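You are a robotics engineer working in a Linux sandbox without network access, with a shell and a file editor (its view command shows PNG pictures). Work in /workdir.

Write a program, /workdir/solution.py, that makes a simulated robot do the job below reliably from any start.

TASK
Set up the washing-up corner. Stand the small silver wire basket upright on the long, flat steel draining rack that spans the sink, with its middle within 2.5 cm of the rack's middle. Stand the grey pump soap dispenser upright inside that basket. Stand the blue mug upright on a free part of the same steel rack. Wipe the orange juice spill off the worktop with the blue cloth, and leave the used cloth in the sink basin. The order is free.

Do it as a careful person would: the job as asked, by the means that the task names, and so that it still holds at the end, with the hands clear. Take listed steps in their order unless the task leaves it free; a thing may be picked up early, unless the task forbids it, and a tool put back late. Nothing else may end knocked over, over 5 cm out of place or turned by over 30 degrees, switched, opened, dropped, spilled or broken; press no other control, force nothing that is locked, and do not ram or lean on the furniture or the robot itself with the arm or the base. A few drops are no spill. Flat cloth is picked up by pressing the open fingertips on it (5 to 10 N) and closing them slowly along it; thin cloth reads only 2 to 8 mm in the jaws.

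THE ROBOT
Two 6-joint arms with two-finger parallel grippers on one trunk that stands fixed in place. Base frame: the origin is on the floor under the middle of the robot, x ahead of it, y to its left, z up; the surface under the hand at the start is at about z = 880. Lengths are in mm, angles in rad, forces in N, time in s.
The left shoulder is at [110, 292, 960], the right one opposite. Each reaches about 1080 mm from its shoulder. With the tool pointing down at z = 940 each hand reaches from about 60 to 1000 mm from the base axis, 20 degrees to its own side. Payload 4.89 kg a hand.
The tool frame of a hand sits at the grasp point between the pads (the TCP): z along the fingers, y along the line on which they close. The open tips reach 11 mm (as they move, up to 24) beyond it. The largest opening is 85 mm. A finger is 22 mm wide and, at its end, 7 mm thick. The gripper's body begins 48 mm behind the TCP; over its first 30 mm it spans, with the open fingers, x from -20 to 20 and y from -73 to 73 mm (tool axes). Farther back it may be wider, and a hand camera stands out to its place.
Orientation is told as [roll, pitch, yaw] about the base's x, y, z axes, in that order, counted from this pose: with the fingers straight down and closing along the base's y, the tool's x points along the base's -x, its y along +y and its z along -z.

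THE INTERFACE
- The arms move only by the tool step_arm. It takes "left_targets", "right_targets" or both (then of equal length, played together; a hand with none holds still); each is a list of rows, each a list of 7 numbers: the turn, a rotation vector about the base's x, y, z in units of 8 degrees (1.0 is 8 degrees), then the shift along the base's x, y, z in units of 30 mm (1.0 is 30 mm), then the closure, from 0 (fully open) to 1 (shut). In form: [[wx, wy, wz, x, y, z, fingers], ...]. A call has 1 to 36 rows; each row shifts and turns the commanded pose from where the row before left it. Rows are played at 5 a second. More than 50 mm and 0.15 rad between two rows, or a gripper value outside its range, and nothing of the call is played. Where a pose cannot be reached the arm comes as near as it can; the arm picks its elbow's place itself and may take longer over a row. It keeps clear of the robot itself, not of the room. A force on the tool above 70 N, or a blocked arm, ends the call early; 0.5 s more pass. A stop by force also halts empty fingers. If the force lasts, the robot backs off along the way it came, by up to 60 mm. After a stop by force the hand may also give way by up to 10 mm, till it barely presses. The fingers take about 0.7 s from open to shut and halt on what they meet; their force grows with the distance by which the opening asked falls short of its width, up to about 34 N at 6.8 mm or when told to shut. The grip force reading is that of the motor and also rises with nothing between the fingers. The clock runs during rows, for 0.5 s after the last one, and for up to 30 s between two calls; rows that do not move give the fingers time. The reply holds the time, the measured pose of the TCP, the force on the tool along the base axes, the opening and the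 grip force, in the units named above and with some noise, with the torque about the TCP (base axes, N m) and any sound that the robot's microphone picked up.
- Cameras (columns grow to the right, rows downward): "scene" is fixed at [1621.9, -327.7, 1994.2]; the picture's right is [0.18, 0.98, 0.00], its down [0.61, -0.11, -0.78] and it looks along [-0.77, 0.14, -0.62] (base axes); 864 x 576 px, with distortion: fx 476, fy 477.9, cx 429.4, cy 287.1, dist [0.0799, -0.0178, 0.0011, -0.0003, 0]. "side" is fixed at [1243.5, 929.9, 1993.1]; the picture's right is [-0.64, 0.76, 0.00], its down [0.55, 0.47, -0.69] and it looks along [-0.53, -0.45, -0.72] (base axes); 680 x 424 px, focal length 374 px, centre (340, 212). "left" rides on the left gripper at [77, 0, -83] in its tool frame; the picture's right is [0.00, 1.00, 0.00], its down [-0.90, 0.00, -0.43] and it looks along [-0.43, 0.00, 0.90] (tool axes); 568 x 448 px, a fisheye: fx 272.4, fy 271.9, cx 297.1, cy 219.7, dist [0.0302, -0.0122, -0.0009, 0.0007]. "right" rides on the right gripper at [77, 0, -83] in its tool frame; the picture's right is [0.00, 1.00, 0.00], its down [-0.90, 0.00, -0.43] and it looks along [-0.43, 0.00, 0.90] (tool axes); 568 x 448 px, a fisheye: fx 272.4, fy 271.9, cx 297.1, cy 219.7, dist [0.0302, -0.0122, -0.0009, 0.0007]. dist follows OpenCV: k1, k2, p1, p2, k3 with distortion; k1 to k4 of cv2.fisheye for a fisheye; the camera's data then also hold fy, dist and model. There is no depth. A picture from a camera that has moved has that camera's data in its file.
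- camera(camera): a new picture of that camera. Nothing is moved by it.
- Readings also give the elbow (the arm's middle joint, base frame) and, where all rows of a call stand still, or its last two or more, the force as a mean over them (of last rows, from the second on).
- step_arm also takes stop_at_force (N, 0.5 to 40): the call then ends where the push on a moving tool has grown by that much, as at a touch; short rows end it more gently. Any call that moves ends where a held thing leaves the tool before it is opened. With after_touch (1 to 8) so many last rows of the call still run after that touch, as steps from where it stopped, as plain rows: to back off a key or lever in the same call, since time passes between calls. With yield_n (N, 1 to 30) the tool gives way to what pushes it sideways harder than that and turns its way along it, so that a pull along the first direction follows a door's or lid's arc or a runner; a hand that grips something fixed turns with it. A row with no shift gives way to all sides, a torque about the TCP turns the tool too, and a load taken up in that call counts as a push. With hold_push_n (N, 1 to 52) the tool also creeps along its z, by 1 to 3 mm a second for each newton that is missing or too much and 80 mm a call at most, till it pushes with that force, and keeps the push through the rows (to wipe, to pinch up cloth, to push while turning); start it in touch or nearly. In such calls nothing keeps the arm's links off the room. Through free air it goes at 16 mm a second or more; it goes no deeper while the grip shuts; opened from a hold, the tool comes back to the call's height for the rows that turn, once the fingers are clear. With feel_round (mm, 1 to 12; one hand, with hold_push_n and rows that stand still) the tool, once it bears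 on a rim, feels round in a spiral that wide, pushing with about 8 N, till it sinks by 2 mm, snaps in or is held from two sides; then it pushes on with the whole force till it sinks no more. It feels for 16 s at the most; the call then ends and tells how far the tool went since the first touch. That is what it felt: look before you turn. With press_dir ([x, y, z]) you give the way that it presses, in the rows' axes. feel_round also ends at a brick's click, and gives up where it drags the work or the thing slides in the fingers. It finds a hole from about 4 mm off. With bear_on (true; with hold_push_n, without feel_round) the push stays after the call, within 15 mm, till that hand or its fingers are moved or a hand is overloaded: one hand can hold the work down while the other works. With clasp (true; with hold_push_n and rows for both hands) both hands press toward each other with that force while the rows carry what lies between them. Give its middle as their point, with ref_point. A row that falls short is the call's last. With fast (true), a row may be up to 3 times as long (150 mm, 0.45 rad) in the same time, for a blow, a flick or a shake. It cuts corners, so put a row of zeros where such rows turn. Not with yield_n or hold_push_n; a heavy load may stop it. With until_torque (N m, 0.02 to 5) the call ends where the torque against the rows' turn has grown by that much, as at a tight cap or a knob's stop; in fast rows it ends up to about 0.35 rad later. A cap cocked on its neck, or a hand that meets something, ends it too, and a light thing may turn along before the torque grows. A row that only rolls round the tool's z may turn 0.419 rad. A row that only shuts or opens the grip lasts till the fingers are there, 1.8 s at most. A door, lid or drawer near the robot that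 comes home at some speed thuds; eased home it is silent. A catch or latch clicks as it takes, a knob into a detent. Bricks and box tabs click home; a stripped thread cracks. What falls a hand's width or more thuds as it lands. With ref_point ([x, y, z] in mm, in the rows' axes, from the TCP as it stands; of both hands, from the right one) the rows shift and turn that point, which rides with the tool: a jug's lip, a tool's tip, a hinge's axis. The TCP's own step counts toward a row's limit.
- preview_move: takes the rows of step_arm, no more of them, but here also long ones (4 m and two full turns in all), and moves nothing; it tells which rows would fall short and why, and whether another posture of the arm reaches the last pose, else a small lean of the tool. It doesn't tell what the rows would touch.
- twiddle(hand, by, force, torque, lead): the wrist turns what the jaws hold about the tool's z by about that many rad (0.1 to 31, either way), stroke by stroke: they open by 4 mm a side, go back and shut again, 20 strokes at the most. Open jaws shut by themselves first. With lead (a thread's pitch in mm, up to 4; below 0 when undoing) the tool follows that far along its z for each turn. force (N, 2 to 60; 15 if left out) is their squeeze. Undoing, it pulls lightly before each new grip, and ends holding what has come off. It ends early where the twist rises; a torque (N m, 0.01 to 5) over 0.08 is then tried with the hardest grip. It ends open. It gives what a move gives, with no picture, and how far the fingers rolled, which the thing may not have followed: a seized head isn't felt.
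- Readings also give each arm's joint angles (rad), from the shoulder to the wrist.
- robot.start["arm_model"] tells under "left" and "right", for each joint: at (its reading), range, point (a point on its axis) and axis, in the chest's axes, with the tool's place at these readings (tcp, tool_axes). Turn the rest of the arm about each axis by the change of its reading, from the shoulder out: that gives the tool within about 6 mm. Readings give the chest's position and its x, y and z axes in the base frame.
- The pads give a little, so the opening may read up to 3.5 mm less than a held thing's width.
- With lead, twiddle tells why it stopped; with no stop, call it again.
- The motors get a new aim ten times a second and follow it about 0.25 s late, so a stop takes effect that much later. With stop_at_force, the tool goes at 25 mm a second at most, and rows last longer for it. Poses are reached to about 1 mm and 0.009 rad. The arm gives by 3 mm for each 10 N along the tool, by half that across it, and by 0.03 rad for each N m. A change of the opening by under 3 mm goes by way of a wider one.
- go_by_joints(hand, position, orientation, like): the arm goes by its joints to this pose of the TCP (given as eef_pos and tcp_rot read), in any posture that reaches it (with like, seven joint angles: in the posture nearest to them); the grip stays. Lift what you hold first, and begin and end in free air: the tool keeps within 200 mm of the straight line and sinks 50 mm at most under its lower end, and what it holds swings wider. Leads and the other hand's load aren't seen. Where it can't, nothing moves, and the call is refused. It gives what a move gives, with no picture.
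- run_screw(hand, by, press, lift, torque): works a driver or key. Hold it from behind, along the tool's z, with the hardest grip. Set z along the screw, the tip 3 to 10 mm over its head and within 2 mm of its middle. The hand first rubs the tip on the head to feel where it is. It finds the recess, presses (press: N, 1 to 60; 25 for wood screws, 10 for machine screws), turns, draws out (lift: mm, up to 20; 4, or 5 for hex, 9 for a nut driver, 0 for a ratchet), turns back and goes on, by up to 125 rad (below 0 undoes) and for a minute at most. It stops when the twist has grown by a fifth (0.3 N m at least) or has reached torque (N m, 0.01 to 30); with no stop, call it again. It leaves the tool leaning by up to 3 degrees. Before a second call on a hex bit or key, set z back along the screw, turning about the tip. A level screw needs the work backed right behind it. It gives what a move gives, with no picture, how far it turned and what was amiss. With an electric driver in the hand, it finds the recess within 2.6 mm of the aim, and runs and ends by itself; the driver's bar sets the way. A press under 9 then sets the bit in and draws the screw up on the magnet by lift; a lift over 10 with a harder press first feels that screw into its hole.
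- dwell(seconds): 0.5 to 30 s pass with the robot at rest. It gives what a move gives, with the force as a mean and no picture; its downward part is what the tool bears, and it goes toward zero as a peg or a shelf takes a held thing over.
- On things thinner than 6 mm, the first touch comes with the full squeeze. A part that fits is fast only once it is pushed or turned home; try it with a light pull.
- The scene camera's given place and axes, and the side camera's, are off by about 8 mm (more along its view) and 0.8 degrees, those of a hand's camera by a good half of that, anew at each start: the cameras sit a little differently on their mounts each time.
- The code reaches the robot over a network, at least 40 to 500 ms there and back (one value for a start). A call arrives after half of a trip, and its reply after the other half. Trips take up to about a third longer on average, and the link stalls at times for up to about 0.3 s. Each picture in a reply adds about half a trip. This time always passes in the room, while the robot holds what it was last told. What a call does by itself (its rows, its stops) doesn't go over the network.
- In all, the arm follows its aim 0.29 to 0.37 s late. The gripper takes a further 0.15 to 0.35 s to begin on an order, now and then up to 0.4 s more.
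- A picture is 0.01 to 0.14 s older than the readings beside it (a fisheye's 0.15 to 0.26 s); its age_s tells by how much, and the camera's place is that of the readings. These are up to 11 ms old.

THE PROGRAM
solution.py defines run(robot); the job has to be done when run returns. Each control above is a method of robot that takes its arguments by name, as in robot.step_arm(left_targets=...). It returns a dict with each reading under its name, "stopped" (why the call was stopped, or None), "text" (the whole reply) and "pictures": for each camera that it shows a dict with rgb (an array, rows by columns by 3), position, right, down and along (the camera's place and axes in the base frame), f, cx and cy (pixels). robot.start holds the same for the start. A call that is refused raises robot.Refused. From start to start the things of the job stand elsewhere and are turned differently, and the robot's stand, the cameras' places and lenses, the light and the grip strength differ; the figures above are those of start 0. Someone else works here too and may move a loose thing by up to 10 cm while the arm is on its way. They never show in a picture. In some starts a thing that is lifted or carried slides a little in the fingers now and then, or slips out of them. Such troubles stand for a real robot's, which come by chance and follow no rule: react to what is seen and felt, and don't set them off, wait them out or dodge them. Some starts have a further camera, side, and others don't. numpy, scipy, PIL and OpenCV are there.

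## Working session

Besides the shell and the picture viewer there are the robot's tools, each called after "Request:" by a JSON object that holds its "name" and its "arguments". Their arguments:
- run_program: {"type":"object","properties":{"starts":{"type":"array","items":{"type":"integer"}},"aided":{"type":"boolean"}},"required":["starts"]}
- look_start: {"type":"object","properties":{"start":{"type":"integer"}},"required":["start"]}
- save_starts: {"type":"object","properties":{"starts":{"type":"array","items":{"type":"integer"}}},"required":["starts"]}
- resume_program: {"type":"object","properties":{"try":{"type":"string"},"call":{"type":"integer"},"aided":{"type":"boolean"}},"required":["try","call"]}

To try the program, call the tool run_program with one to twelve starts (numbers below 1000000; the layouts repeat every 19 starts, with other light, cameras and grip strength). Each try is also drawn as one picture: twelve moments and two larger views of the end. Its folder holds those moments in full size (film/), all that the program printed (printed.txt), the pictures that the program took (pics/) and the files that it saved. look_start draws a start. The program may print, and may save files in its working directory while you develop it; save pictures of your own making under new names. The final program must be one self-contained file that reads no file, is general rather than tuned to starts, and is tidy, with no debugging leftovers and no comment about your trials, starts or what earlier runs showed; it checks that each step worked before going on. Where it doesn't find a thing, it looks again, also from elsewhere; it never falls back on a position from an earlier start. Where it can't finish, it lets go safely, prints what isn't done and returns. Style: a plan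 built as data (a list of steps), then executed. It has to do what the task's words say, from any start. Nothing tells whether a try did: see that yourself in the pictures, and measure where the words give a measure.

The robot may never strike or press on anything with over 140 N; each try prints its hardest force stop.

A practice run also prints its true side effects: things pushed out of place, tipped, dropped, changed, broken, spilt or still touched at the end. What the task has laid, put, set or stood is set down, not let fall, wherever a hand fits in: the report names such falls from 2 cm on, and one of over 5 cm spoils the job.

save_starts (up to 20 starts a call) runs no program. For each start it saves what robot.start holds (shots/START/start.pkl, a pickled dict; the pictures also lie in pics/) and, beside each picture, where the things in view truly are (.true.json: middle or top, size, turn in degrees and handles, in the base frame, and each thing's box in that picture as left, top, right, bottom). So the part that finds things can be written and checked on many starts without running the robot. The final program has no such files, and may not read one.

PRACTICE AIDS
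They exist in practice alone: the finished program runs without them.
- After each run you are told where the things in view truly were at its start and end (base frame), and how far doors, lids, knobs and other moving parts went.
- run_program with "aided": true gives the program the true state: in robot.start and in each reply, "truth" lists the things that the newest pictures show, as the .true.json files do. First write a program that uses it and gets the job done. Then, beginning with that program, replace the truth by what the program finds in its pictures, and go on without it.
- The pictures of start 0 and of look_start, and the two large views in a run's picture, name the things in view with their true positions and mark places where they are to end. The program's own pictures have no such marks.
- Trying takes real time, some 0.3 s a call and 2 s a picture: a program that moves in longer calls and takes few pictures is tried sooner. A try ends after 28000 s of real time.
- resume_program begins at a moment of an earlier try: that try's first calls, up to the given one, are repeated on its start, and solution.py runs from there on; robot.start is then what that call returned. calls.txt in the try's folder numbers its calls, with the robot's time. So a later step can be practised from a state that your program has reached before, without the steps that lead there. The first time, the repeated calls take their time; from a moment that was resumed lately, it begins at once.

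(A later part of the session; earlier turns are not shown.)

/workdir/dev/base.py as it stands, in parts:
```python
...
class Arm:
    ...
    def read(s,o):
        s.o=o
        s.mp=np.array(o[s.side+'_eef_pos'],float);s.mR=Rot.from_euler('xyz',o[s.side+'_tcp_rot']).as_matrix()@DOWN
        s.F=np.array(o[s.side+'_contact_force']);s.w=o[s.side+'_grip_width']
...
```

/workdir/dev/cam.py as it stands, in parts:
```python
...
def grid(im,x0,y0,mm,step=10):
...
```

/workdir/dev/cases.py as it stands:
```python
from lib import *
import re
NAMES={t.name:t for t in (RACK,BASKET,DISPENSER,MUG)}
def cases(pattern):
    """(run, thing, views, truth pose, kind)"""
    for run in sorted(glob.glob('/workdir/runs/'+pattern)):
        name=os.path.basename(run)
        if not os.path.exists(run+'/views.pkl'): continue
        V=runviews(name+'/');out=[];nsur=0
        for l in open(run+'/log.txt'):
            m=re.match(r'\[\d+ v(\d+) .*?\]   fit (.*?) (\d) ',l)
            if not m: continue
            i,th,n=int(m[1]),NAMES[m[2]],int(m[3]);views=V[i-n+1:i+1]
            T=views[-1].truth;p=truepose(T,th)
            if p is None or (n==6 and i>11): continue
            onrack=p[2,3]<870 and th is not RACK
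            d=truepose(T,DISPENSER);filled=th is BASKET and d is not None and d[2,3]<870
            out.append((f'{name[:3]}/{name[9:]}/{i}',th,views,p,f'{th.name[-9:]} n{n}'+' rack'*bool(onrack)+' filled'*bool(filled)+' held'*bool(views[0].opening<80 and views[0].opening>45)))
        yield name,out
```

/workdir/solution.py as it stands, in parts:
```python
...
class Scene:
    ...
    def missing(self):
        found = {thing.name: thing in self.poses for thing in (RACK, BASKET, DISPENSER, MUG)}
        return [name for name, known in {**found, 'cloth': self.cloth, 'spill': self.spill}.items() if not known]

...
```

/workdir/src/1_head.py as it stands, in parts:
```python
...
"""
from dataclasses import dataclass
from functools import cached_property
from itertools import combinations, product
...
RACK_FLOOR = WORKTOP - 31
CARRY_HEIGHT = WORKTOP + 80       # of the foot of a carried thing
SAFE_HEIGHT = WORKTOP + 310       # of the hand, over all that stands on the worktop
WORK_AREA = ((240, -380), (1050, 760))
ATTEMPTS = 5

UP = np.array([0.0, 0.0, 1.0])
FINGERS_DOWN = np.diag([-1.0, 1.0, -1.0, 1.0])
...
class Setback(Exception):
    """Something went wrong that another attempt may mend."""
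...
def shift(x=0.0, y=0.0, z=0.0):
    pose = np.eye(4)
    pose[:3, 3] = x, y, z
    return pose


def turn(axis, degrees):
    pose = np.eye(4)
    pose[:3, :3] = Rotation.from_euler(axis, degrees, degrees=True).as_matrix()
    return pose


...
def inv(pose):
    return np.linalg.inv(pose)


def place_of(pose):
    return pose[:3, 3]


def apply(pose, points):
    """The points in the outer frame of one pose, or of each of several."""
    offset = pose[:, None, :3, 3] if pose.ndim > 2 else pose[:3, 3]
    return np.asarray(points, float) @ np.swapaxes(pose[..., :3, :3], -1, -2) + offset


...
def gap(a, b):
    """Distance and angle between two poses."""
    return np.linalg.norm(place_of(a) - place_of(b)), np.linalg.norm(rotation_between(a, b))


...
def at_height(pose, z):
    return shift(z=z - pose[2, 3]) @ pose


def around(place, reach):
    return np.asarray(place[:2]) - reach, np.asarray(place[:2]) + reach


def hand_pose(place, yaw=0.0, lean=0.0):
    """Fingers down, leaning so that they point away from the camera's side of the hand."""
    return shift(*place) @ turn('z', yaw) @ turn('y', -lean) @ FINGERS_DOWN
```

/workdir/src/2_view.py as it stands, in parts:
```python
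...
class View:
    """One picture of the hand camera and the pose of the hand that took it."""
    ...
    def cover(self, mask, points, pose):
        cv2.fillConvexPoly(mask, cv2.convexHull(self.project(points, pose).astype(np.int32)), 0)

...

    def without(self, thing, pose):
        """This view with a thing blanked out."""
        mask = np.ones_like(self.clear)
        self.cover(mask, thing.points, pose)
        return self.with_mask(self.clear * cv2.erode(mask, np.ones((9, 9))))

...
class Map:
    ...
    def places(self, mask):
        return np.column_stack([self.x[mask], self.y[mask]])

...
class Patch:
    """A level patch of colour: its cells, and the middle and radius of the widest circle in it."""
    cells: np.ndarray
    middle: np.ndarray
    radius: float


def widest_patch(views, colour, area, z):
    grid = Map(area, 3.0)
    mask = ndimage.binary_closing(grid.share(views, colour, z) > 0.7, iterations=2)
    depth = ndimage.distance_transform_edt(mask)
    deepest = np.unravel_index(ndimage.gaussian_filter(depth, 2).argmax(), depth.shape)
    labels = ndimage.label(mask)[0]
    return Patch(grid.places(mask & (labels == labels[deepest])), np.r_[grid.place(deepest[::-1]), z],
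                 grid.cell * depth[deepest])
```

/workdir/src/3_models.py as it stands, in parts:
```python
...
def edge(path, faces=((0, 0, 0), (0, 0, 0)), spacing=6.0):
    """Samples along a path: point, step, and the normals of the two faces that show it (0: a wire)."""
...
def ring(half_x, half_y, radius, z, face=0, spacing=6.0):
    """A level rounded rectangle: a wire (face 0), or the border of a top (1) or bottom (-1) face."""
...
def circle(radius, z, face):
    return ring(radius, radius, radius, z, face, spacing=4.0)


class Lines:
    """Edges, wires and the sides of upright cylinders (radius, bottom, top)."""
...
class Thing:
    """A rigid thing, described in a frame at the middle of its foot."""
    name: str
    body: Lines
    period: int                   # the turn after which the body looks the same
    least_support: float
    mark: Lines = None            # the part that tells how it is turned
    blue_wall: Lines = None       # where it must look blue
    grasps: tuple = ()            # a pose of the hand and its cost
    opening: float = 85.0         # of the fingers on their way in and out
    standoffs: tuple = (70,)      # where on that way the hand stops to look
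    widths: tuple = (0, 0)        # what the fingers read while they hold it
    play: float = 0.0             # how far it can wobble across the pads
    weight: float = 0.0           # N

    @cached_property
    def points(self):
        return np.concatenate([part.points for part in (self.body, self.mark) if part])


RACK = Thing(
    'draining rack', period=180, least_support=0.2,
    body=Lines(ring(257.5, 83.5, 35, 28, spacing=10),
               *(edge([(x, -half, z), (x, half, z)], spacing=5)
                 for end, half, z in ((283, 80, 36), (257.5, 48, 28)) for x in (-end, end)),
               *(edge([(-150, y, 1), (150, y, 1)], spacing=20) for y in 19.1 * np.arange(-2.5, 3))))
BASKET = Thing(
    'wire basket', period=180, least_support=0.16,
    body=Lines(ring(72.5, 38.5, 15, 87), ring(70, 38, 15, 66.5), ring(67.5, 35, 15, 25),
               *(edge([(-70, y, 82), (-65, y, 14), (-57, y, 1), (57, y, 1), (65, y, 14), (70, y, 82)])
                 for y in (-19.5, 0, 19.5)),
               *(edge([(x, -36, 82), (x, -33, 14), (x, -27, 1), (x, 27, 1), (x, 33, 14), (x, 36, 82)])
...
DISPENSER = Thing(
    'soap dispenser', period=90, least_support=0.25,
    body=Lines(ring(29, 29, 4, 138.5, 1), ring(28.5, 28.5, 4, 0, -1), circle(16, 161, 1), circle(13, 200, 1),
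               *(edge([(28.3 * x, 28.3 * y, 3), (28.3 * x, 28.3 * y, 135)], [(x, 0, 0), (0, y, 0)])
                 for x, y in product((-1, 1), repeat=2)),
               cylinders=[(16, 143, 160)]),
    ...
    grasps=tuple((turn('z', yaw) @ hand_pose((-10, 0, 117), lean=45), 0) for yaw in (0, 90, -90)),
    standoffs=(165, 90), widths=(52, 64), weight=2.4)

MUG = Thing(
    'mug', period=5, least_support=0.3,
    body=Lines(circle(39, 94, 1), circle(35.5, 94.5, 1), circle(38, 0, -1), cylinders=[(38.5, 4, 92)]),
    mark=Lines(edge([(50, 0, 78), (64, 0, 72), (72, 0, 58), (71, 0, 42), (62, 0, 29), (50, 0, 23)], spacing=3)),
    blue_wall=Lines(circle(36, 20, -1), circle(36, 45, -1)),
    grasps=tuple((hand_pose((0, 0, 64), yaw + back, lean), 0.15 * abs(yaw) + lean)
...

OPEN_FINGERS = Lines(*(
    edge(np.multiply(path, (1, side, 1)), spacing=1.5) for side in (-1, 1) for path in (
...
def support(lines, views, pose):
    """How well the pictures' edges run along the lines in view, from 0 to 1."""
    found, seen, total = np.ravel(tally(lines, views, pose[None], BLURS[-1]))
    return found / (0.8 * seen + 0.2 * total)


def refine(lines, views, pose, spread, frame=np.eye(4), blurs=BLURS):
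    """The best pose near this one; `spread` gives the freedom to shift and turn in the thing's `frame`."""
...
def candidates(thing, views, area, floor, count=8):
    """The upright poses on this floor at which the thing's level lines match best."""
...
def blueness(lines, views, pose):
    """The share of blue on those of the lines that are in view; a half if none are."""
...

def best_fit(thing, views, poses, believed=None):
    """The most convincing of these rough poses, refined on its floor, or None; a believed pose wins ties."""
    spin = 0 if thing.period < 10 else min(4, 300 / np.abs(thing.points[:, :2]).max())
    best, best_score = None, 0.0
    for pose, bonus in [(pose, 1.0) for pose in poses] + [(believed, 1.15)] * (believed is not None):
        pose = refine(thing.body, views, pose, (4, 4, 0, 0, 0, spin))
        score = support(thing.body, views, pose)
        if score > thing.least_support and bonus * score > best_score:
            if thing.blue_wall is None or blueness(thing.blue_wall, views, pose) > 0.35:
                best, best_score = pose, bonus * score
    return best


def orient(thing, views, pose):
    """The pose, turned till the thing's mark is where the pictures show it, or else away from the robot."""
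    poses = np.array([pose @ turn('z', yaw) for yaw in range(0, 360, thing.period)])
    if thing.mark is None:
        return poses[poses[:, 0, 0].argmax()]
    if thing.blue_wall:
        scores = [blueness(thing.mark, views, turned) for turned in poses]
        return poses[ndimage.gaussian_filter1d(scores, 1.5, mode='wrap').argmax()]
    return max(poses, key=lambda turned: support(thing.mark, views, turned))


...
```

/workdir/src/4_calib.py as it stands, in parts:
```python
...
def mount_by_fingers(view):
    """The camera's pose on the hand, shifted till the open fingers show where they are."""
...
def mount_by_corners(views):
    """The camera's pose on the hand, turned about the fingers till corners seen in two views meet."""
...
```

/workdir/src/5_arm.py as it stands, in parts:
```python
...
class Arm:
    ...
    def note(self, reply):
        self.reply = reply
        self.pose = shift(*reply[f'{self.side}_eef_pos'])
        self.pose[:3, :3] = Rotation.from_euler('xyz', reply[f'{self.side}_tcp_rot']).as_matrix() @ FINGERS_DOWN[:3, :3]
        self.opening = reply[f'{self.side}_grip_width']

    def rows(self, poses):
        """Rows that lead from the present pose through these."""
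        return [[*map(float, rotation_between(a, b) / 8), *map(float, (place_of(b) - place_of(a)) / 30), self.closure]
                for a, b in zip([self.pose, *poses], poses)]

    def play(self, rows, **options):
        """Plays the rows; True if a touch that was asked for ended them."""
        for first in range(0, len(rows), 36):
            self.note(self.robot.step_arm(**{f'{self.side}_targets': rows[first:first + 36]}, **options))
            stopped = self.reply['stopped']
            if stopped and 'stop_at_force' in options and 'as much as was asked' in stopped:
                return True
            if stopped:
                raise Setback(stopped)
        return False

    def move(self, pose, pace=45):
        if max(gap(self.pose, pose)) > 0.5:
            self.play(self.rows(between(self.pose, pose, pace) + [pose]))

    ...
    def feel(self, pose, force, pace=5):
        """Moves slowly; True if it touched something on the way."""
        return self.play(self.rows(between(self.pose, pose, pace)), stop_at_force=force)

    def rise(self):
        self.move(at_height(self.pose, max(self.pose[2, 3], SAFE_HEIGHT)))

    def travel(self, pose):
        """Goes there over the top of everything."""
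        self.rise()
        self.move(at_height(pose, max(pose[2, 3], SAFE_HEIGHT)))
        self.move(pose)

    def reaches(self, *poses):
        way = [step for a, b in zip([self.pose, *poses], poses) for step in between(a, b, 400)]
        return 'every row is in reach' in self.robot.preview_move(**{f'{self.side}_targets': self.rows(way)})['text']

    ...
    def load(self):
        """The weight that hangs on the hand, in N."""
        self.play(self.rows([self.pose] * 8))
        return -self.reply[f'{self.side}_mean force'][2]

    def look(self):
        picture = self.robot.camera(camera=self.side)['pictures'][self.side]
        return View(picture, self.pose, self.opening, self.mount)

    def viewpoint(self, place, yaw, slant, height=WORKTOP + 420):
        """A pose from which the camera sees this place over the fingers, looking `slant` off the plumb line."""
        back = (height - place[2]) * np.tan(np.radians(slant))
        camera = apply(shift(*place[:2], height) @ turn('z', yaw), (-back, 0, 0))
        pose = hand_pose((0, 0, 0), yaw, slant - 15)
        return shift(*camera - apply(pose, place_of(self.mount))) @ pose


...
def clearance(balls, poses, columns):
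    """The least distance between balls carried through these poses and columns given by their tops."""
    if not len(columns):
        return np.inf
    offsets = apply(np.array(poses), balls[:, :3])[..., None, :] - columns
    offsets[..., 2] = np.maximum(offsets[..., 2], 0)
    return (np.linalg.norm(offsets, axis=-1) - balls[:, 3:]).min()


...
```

View /workdir/v/b1.png

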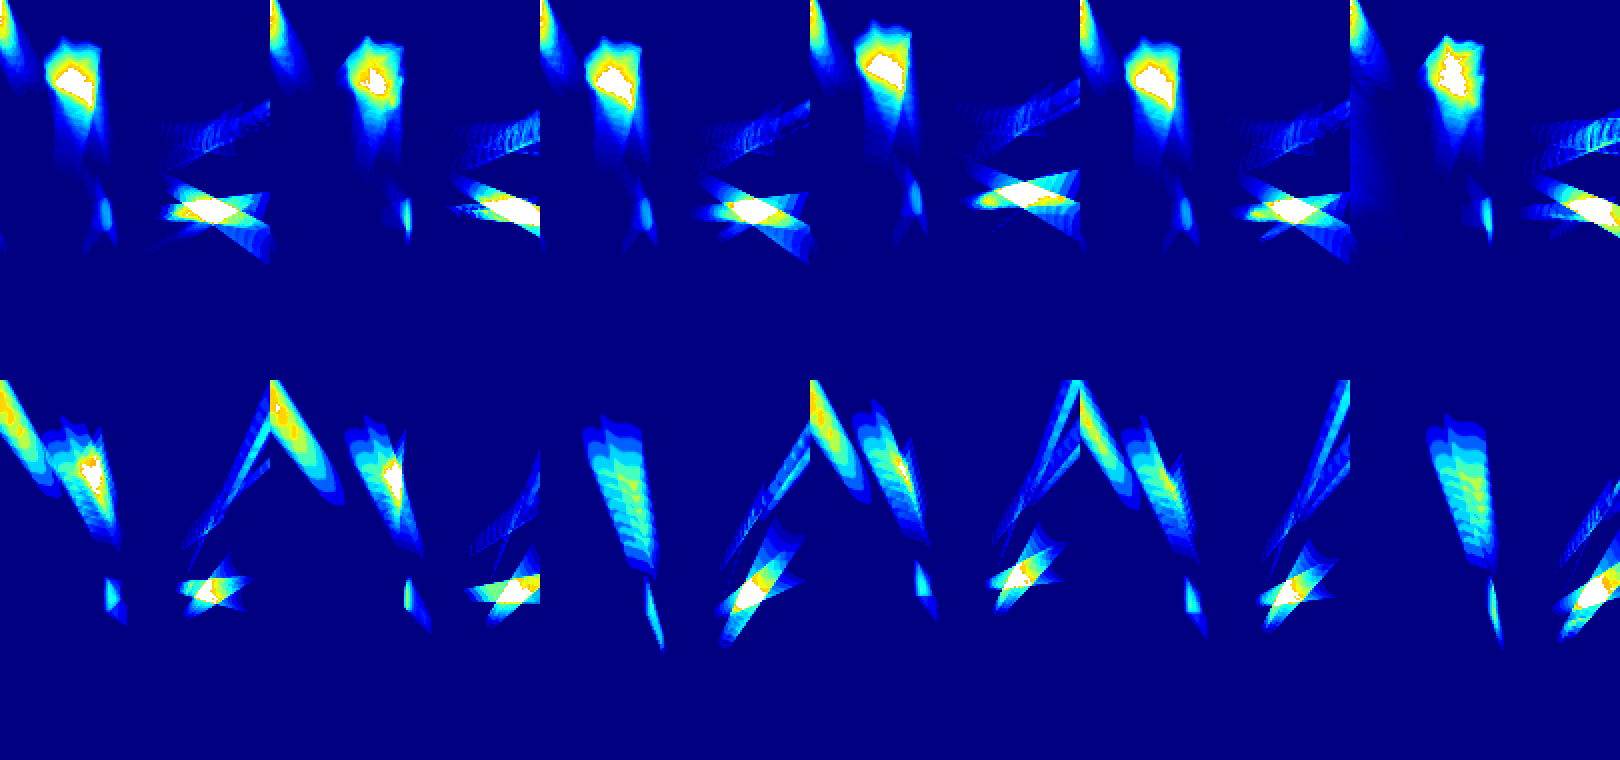

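```bash
cd /workdir; python - <<'EOF'
import json,glob
f=sorted(glob.glob('shots/0/**/*.true.json',recursive=True))
print(f)
d=json.load(open(f[0]))
for t in (d if isinstance(d,list) else d.get('things',d)): print(t)
d=json.load(open(f[2]))
for t in (d if isinstance(d,list) else d.get('things',d)): print(t)
EOF
ls runs/008_start0; cat runs/008_start0/printed.txt | head
```

```text
['shots/0/pics/000_left.true.json', 'shots/0/pics/000_right.true.json', 'shots/0/pics/000_scene.true.json', 'shots/0/pics/000_side.true.json']
{'name': 'wire sponge basket', 'top': [288.0, 120.0, 884.0], 'size': [60.0, 66.0], 'yaw': -90.0, 'box': [2, -8, 156, 128]}
{'name': 'wire draining rack', 'top': [687.0, 545.0, 849.0], 'size': [140.0, 480.0], 'yaw': -90.0, 'box': [311, 123, 443, 389]}
{'name': 'soap dispenser', 'centre': [370.0, 20.0, 959.0], 'size': [58.0, 58.0, 158.0], 'yaw': -90.0, 'tilt': 0, 'foot_top_z': [880.0, 1038.0], 'box': [-16, 98, 66, 176]}
{'name': 'mug', 'centre': [768.0, 245.0, 927.0], 'size': [116.0, 78.0, 95.0], 'yaw': 88.0, 'tilt': 0, 'foot_top_z': [880.0, 975.0], 'handles': [[770.0, 298.0, 935.0]], 'box': [160, 317, 228, 386]}
{'name': 'dish cloth', 'centre': [449.0, -184.0, 896.0], 'corners': [[541.0, -248.0, 888.0], [525.0, -63.0, 892.0], [370.0, -155.0, 881.0], [415.0, -276.0, 887.0]], 'top_z': 929.0, 'own_corners': [[412.0, -139.0, 881.0], [379.0, -215.0, 881.0], [521.0, -233.0, 881.0], [525.0, -63.0, 892.0]], 'lies_open': 0.29, 'box': [-18, 160, 40, 234]}
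{'name': 'sink', 'top': [590.0, 880.0, 683.0], 'size': [440.0, 250.0], 'yaw': -90.0}
{'name': 'soap pump', 'centre': [366.0, 20.0, 1073.0], 'handles': [[370.0, 20.0, 1081.0]], 'moves': 'slides', 'axis': [0.0, 0.0, -1.0], 'now': -0.0, 'shut_open': [0.0, 12.0]}
{'name': 'pump collar', 'centre': [370.0, 20.0, 973.0], 'size': [33.0, 31.0, 159.0], 'yaw': -90.0, 'tilt': 0, 'foot_top_z': [894.0, 1053.0]}
{'name': 'sponge', 'centre': [510.0, 350.0, 896.0], 'corners': [[540.0, 305.0, 883.0], [540.0, 395.0, 883.0], [480.0, 395.0, 883.0], [480.0, 305.0, 909.0]], 'top_z': 912.0, 'box': [195, 184, 273, 238]}
{'name': 'dish brush', 'centre': [557.0, -180.0, 900.0], 'size': [250.0, 50.0, 39.0], 'yaw': -91.0, 'tilt': 0, 'foot_top_z': [880.0, 919.0], 'handles': [[557.0, -115.0, 893.0]], 'box': [-15, 221, 49, 250]}
{'name': 'bottle brush', 'centre': [553.0, 150.0, 912.0], 'size': [328.0, 58.0, 65.0], 'yaw': -90.0, 'tilt': 0, 'foot_top_z': [880.0, 945.0], 'handles': [[556.0, 262.0, 893.0]], 'box': [37, 223, 219, 268]}
{'name': 'side plate', 'centre': [690.0, 60.0, 890.0], 'size': [200.0, 197.0, 20.0], 'yaw': -90.0, 'tilt': 0, 'foot_top_z': [880.0, 900.0], 'box': [64, 254, 152, 340]}
{'name': 'scouring pad', 'centre': [645.0, 245.0, 885.0], 'size': [150.0, 100.0, 9.0], 'yaw': -86.0, 'tilt': 0, 'foot_top_z': [880.0, 889.0], 'box': [138, 253, 234, 308]}
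{'name': 'tumbler', 'centre': [692.0, -300.0, 950.0], 'size': [80.0, 78.0, 92.0], 'yaw': -90.0, 'tilt': 0, 'foot_top_z': [904.0, 996.0], 'box': [-15, 266, 25, 329]}
{'name': 'spray bottle trigger', 'centre': [879.0, 66.0, 1105.0], 'handles': [[877.0, 73.0, 1100.0]], 'moves': 'turns', 'axis': [-0.98, -0.17, 0.0], 'pivot': [879.0, 62.0, 1128.0], 'now': -0.0, 'shut_open': [0.0, 20.0]}
{'name': 'dish rack', 'centre': [775.0, -260.0, 943.0], 'size': [420.0, 320.0, 125.0], 'yaw': -90.0, 'tilt': 0, 'foot_top_z': [880.0, 1005.0], 'box': [-17, 251, 108, 402]}
{'name': 'wire sponge basket', 'top': [288.0, 120.0, 884.0], 'size': [60.0, 66.0], 'yaw': -90.0, 'box': [466, 260, 509, 293]}
{'name': 'wire draining rack', 'top': [687.0, 545.0, 849.0], 'size': [140.0, 480.0], 'yaw': -90.0, 'box': [577, 289, 687, 382]}
{'name': 'soap dispenser', 'centre': [370.0, 20.0, 959.0], 'size': [58.0, 58.0, 158.0], 'yaw': -90.0, 'tilt': 0, 'foot_top_z': [880.0, 1038.0], 'box': [446, 268, 467, 311]}
{'name': 'mug', 'centre': [768.0, 245.0, 927.0], 'size': [116.0, 78.0, 95.0], 'yaw': 88.0, 'tilt': 0, 'foot_top_z': [880.0, 975.0], 'handles': [[770.0, 298.0, 935.0]], 'box': [542, 351, 580, 392]}
{'name': 'dish cloth', 'centre': [449.0, -184.0, 896.0], 'corners': [[541.0, -248.0, 888.0], [525.0, -63.0, 892.0], [370.0, -155.0, 881.0], [415.0, -276.0, 887.0]], 'top_z': 929.0, 'own_corners': [[412.0, -139.0, 881.0], [379.0, -215.0, 881.0], [521.0, -233.0, 881.0], [525.0, -63.0, 892.0]], 'lies_open': 0.29, 'box': [373, 305, 442, 348]}
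{'name': 'sink', 'top': [590.0, 880.0, 683.0], 'size': [440.0, 250.0], 'yaw': -90.0}
{'name': 'soap pump', 'centre': [366.0, 20.0, 1073.0], 'handles': [[370.0, 20.0, 1081.0]], 'moves': 'slides', 'axis': [0.0, 0.0, -1.0], 'now': -0.0, 'shut_open': [0.0, 12.0], 'box': [454, 253, 460, 266]}
{'name': 'pump collar', 'centre': [370.0, 20.0, 973.0], 'size': [33.0, 31.0, 159.0], 'yaw': -90.0, 'tilt': 0, 'foot_top_z': [894.0, 1053.0], 'box': [452, 265, 462, 276]}
{'name': 'sponge', 'centre': [510.0, 350.0, 896.0], 'corners': [[540.0, 305.0, 883.0], [540.0, 395.0, 883.0], [480.0, 395.0, 883.0], [480.0, 305.0, 909.0]], 'top_z': 912.0, 'box': [543, 305, 577, 327]}
{'name': 'dish brush', 'centre': [557.0, -180.0, 900.0], 'size': [250.0, 50.0, 39.0], 'yaw': -91.0, 'tilt': 0, 'foot_top_z': [880.0, 919.0], 'handles': [[557.0, -115.0, 893.0]], 'box': [370, 341, 447, 355]}
{'name': 'bottle brush', 'centre': [553.0, 150.0, 912.0], 'size': [328.0, 58.0, 65.0], 'yaw': -90.0, 'tilt': 0, 'foot_top_z': [880.0, 945.0], 'handles': [[556.0, 262.0, 893.0]], 'box': [455, 323, 556, 342]}
{'name': 'side plate', 'centre': [690.0, 60.0, 890.0], 'size': [200.0, 197.0, 20.0], 'yaw': -90.0, 'tilt': 0, 'foot_top_z': [880.0, 900.0], 'box': [461, 342, 527, 393]}
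{'name': 'scouring pad', 'centre': [645.0, 245.0, 885.0], 'size': [150.0, 100.0, 9.0], 'yaw': -86.0, 'tilt': 0, 'foot_top_z': [880.0, 889.0], 'box': [518, 335, 574, 368]}
{'name': 'tumbler', 'centre': [692.0, -300.0, 950.0], 'size': [80.0, 78.0, 92.0], 'yaw': -90.0, 'tilt': 0, 'foot_top_z': [904.0, 996.0], 'box': [358, 351, 387, 393]}
{'name': 'spray bottle trigger', 'centre': [879.0, 66.0, 1105.0], 'handles': [[877.0, 73.0, 1100.0]], 'moves': 'turns', 'axis': [-0.98, -0.17, 0.0], 'pivot': [879.0, 62.0, 1128.0], 'now': -0.0, 'shut_open': [0.0, 20.0], 'box': [524, 364, 531, 375]}
{'name': 'dish rack', 'centre': [775.0, -260.0, 943.0], 'size': [420.0, 320.0, 125.0], 'yaw': -90.0, 'tilt': 0, 'foot_top_z': [880.0, 1005.0], 'box': [308, 330, 479, 431]}
calls.txt
film
film.png
log.txt
pics
printed.txt
solution.py
views.pkl
```

View /workdir/start0/pics/000_side.png

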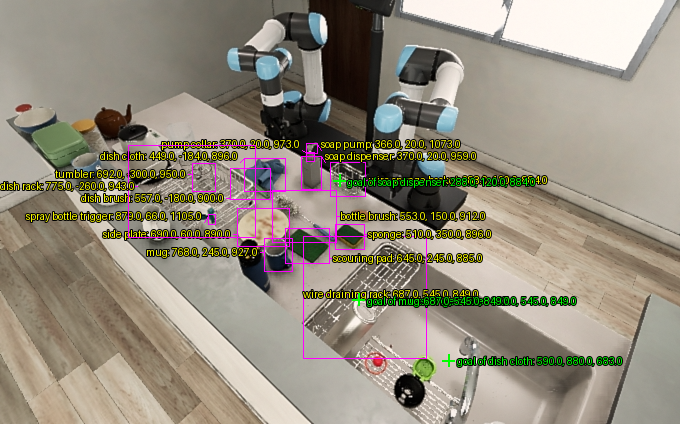

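```bash
cd /workdir; cp -r src src_008; python - <<'EOF'
import re
def sub(f, a, b):
    s=open(f).read(); assert s.count(a)==1,(f,a,s.count(a)); open(f,'w').write(s.replace(a,b))
f='src/1_head.py'
sub(f,'from dataclasses import dataclass\n','from contextlib import suppress\nfrom dataclasses import dataclass\n')
sub(f,'''WORK_AREA = ((240, -380), (1050, 760))
ATTEMPTS = 5
''','''WORK_AREA = ((240, -380), (1050, 760))
SINK_AREA = ((450, 250), (950, 760))
STRAY = 110                       # how far round its last place a thing is looked for first
''')
f='src/2_view.py'
sub(f,'''    def without(self, thing, pose):
        """This view with a thing blanked out."""
        mask = np.ones_like(self.clear)
        self.cover(mask, thing.points, pose)
''','''    def without(self, points, pose):
        """This view with the hull of these points blanked out."""
        mask = np.ones_like(self.clear)
        self.cover(mask, points, pose)
''')
f='src/3_models.py'
sub(f,"    standoffs: tuple = (70,)      # where","    standoffs: tuple = (70, 47)   # where")
sub(f,"'draining rack', period=180, least_support=0.2,","'draining rack', period=180, least_support=0.15,")
sub(f,"""'wire basket', period=180, least_support=0.16,
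    body=Lines(ring(72.5, 38.5, 15, 87), ring(70, 38, 15, 66.5), ring(67.5, 35, 15, 25),
""","""'wire basket', period=180, least_support=0.18,
    body=Lines(*(ring(72.5 + out, 38.5 + out, 15 + out, 87) for out in (-2, 0, 2)),
               ring(70, 38, 15, 66.5), ring(67.5, 35, 15, 25),
""")
sub(f,"standoffs=(165, 90),","standoffs=(165, 90, 50),")
sub(f,'''OPEN_FINGERS = Lines(''','''THINGS = (RACK, BASKET, DISPENSER, MUG)

# The fittings round the sink, in the rack's frame: a blue flask, the ledge behind the worktop,
# the shelf over the rack's far end and the row of bottles. Only their tops matter to the hand.
FLASK = apply(shift(188, -295), np.concatenate([circle(38, z, 0)[::3, 0] for z in (31, 261)]))
FITTINGS = np.concatenate([FLASK] + [edge(path, spacing=20)[:, 0] for path in (
    [(263, -900, 236), (263, 400, 236)], [(303, -900, 236), (303, 400, 236)],
    [(263, 50, 280), (88, 50, 280), (88, 135, 280), (263, 135, 280)],
    [(263, -360, 260), (138, -360, 260), (138, -900, 260)])])

OPEN_FINGERS = Lines(''')
s=open(f).read()
a=s.index('def best_fit'); b=s.index('def orient')
s=s[:a]+'''def best_fit(thing, views, poses, believed=None):
    """The most convincing of these rough poses, refined on its floor, or None; a believed one needs less."""
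    spin = 0 if thing.period < 10 else min(4, 300 / np.abs(thing.points[:, :2]).max())
    best, best_score = None, thing.least_support
    for rough in poses if believed is None else [*poses, believed]:
        pose = refine(thing.body, views, rough, (4, 4, 0, 0, 0, spin))
        score = support(thing.body, views, pose) * (1.3 if rough is believed else 1.0)
        if score > best_score and (thing.blue_wall is None or blueness(thing.blue_wall, views, pose) > 0.2):
            best, best_score = pose, score
    return best


'''+s[b:]
open(f,'w').write(s)
f='src/5_arm.py'
sub(f,'''    def play(self, rows, **options):
        """Plays the rows; True if a touch that was asked for ended them."""
        for first in range(0, len(rows), 36):
            self.note(self.robot.step_arm(**{f'{self.side}_targets': rows[first:first + 36]}, **options))
''','''    def send(self, control, rows, **options):
        try:
            return control(**{f'{self.side}_targets': rows}, **options)
        except self.robot.Refused as refusal:
            raise Setback(str(refusal)) from refusal

    def play(self, rows, **options):
        """Plays the rows; True if a touch that was asked for ended them."""
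        for first in range(0, len(rows), 36):
            self.note(self.send(self.robot.step_arm, rows[first:first + 36], **options))
''')
sub(f,'''self.robot.preview_move(**{f'{self.side}_targets': self.rows(way)})['text']''','''self.send(self.robot.preview_move, self.rows(way))['text']''')
sub(f,'''    def rise(self):''','''    def approach(self, pose):
        """Goes there slowly, through what ought to be free air."""
        start = self.pose
        if self.feel(pose, 7, pace=10):
            self.move(start, 20)
            raise Setback('the hand met something on its way')

    def rise(self):''')
sub(f,'''    """The least distance between balls carried through these poses and columns given by their tops."""
    if not len(columns):
        return np.inf
    offsets = apply(np.array(poses), balls[:, :3])[..., None, :] - columns
    offsets[..., 2] = np.maximum(offsets[..., 2], 0)
    return (np.linalg.norm(offsets, axis=-1) - balls[:, 3:]).min()
''','''    """How near the forearm and the balls, carried through these poses, come to columns given by their tops."""
    poses = np.array(poses)
    forearm = apply(poses, [(0, 0, -242)]) + (-128, 92, 0)
    offsets = np.concatenate([apply(poses, balls[:, :3]), forearm], 1)[..., None, :] - columns
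    offsets[..., 2] = np.maximum(offsets[..., 2], 0)
    return (np.linalg.norm(offsets, axis=-1) - np.r_[balls[:, 3], 65][:, None]).min(initial=np.inf)
''')
EOF
head -14 dev/a8.py
cat > src/6_scene.py <<'EOF'


# ---------------------------------------------------------------- what is where

class Scene:
    """Where the things were last seen, and the looking that keeps this true."""

    SURVEY = (((440, 520), 0, -15), ((670, 430), 0, -25), ((640, 200), -45, -10),
              ((450, 190), -90, 0), ((480, -30), -90, -25), ((430, -80), 0, -15))
    SURVEY_SHIFTS = ((0, 0), (-70, 90), (60, -70))

    def __init__(self, arm):
        self.arm, self.surveys = arm, 0
        self.poses, self.cloth, self.spill = {}, None, None
        self.doubted = None           # a thing that may well not be where it is noted

    def complete(self):
        return all(thing in self.poses for thing in THINGS) and bool(self.cloth and self.spill)

    def survey(self):
        """Looks over the whole worktop, each time from other places, for whatever is missing."""
        offset, views = self.SURVEY_SHIFTS[self.surveys % len(self.SURVEY_SHIFTS)], []
        for place, yaw, lean in self.SURVEY:
            self.arm.travel(hand_pose((*np.add(place, offset), WORKTOP + 350), yaw, lean))
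            views.append(self.arm.look())
        if not self.surveys:
            views = self.remount(views, mount_by_fingers(views[0]))
            views = self.remount(views, mount_by_corners(views))
        self.surveys += 1
        for thing in THINGS:
            if thing not in self.poses:
                self.search(thing, views, SINK_AREA if thing is RACK else WORK_AREA)
        self.cloth = self.cloth or self.find_cloth(views, WORK_AREA, WORKTOP)
        self.spill = self.spill or widest_patch(views, 'orange', WORK_AREA, WORKTOP, least_radius=15)

    def remount(self, views, mount):
        self.arm.mount = mount
        return [View(view.picture, view.hand, view.opening, mount) for view in views]

    def within(self, thing, place, half_size):
        return thing in self.poses and all(np.abs(apply(inv(self.poses[thing]), place)[:2]) < half_size)

    def floor_under(self, thing, place):
        """The height at which a thing stands at this place."""
        floor = RACK_FLOOR if thing is RACK or self.within(RACK, place, (245, 75)) else WORKTOP
        return floor + 5 * (thing is DISPENSER and self.within(BASKET, place, (60, 25)))

    def search(self, thing, views, area, believed=None):
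        """Notes where these views show the thing in this area, or else forgets it."""
        rough = [(pose, self.floor_under(thing, place_of(pose)))
                 for floor in (WORKTOP, RACK_FLOOR) for pose in candidates(thing, views, area, floor)]
        pose = best_fit(thing, views, [at_height(pose, z) for pose, z in rough if abs(pose[2, 3] - z) < 10], believed)
        if pose is None:
            self.poses.pop(thing, None)
        else:
            self.poses[thing] = orient(thing, views, pose)

    def look_at(self, place):
        """Two views of a place from well above and from different sides."""
        views = []
        for options in ([(0, 0), (0, 15), (0, 30), (0, 45)], [(-70, 25), (-45, 35), (-30, 45)]):
            poses = [self.arm.viewpoint(place, yaw, slant) for yaw, slant in options]
            self.arm.rise()
            self.arm.travel(next((pose for pose in poses if self.arm.reaches(pose)), poses[-1]))
            views.append(self.arm.look())
        return views

    def locate(self, thing):
        """Finds a thing anew, and with it the things near it; returns the views that show it."""
        for _ in range(2):
            if thing not in self.poses:
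                self.survey()
            if thing in self.poses:
                views = self.look_at(place_of(self.poses[thing]))
                near = [one for one in THINGS if one in self.poses and gap(self.poses[one], self.poses[thing])[0] < 200]
                for one in near:
                    pose = self.poses[one]
                    self.search(one, views, around(place_of(pose), STRAY), None if one is self.doubted else pose)
                self.doubted = None
                if thing in self.poses:
                    if any(one not in self.poses for one in near):
                        self.survey()
                    return views
        raise Setback(f'the {thing.name} is not to be seen')

    def pose_of(self, thing):
        if thing not in self.poses:
            raise Setback(f'the {thing.name} is not to be seen')
        return self.poses[thing]

    def confirm(self, thing, view):
        """Sharpens a thing's pose with a close view, or finds that it is no longer there."""
        old = self.poses[thing]
        pose = best_fit(thing, [view], candidates(thing, [view], around(place_of(old), STRAY), old[2, 3], 5), old)
        if pose is None or gap(pose, old)[0] > 8:
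            self.doubted = thing
            raise Setback(f'the {thing.name} is no longer where it was')
        self.poses[thing] = min((pose @ turn('z', yaw) for yaw in range(0, 360, thing.period)),
                                key=lambda turned: gap(turned, old)[1])

    def find_cloth(self, views, area, floor):
        """The widest blue patch that is not the mug or the flask."""
        for thing, points in ((MUG, MUG.points), (RACK, FLASK)):
            if thing in self.poses:
                views = [view.without(points, self.poses[thing]) for view in views]
        return widest_patch(views, 'blue', area, floor + CLOTH_HEIGHT, least_radius=22)

    def columns(self, *but):
        """The tops of columns that fill the fittings and all known things but these."""
        tops = [apply(pose, FITTINGS if thing is RACK else thing.points[::2])
                for thing, pose in self.poses.items() if thing is RACK or thing not in but]
        return np.concatenate([np.zeros((0, 3)), *tops])
EOF
python - <<'EOF'
def sub(f, a, b):
    s=open(f).read(); assert s.count(a)==1,(f,a,s.count(a)); open(f,'w').write(s.replace(a,b))
f='/workdir/src/2_view.py'
sub(f,'''def widest_patch(views, colour, area, z):
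''','''def widest_patch(views, colour, area, z, least_radius):
    """The patch of this colour with the widest circle in it, or None if that is too small."""
''')
sub(f,'''    return Patch(grid.places(mask & (labels == labels[deepest])), np.r_[grid.place(deepest[::-1]), z],
                 grid.cell * depth[deepest])''','''    if grid.cell * depth[deepest] < least_radius:
        return None
    return Patch(np.r_[grid.place(deepest[::-1]), z], grid.places(mask & (labels == labels[deepest])))''')
sub(f,'''    labels = ndimage.label(mask)[0]
    if grid.cell * depth[deepest] < least_radius:
        return None
''','''    if grid.cell * depth[deepest] < least_radius:
        return None
    labels = ndimage.label(mask)[0]
''')
sub(f,'''    """A level patch of colour: its cells, and the middle and radius of the widest circle in it."""
    cells: np.ndarray
    middle: np.ndarray
    radius: float
''','''    """A level patch of colour: the middle of the widest circle in it, and its cells."""
    middle: np.ndarray
    cells: np.ndarray = None
''')
sub('/workdir/src/1_head.py','CARRY_HEIGHT =','CLOTH_HEIGHT = 14                 # of the lying cloth, over its floor\nCARRY_HEIGHT =')
EOF
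```

```text
from cases import *
from collections import defaultdict
from multiprocessing import Pool
from dataclasses import replace
cv2.setNumThreads(1)
def model(tops,low=True):
    return replace(BASKET,body=Lines(*(ring(72.5+d,38.5+d,15+d,87) for d in tops), ring(70, 38, 15, 66.5), ring(67.5, 35, 15, 25),
               *(edge([(-70, y, 82), (-65, y, 14), (-57, y, 1), (57, y, 1), (65, y, 14), (70, y, 82)]) for y in (-19.5, 0, 19.5)),
               *(edge([(x, -36, 82), (x, -33, 14), (x, -27, 1), (x, 27, 1), (x, 33, 14), (x, 36, 82)]) for x in (-39, 0, 39))))
MODELS=dict(a=model((0,)),b=model((-2,0,2)),c=model((-2,-2,2,2)),d=model((-2,-1,0,0,1,2)))
def job(run):
    R=[]
    for name,C in cases(run):
      for tag,th,views,p,kind in C:
```

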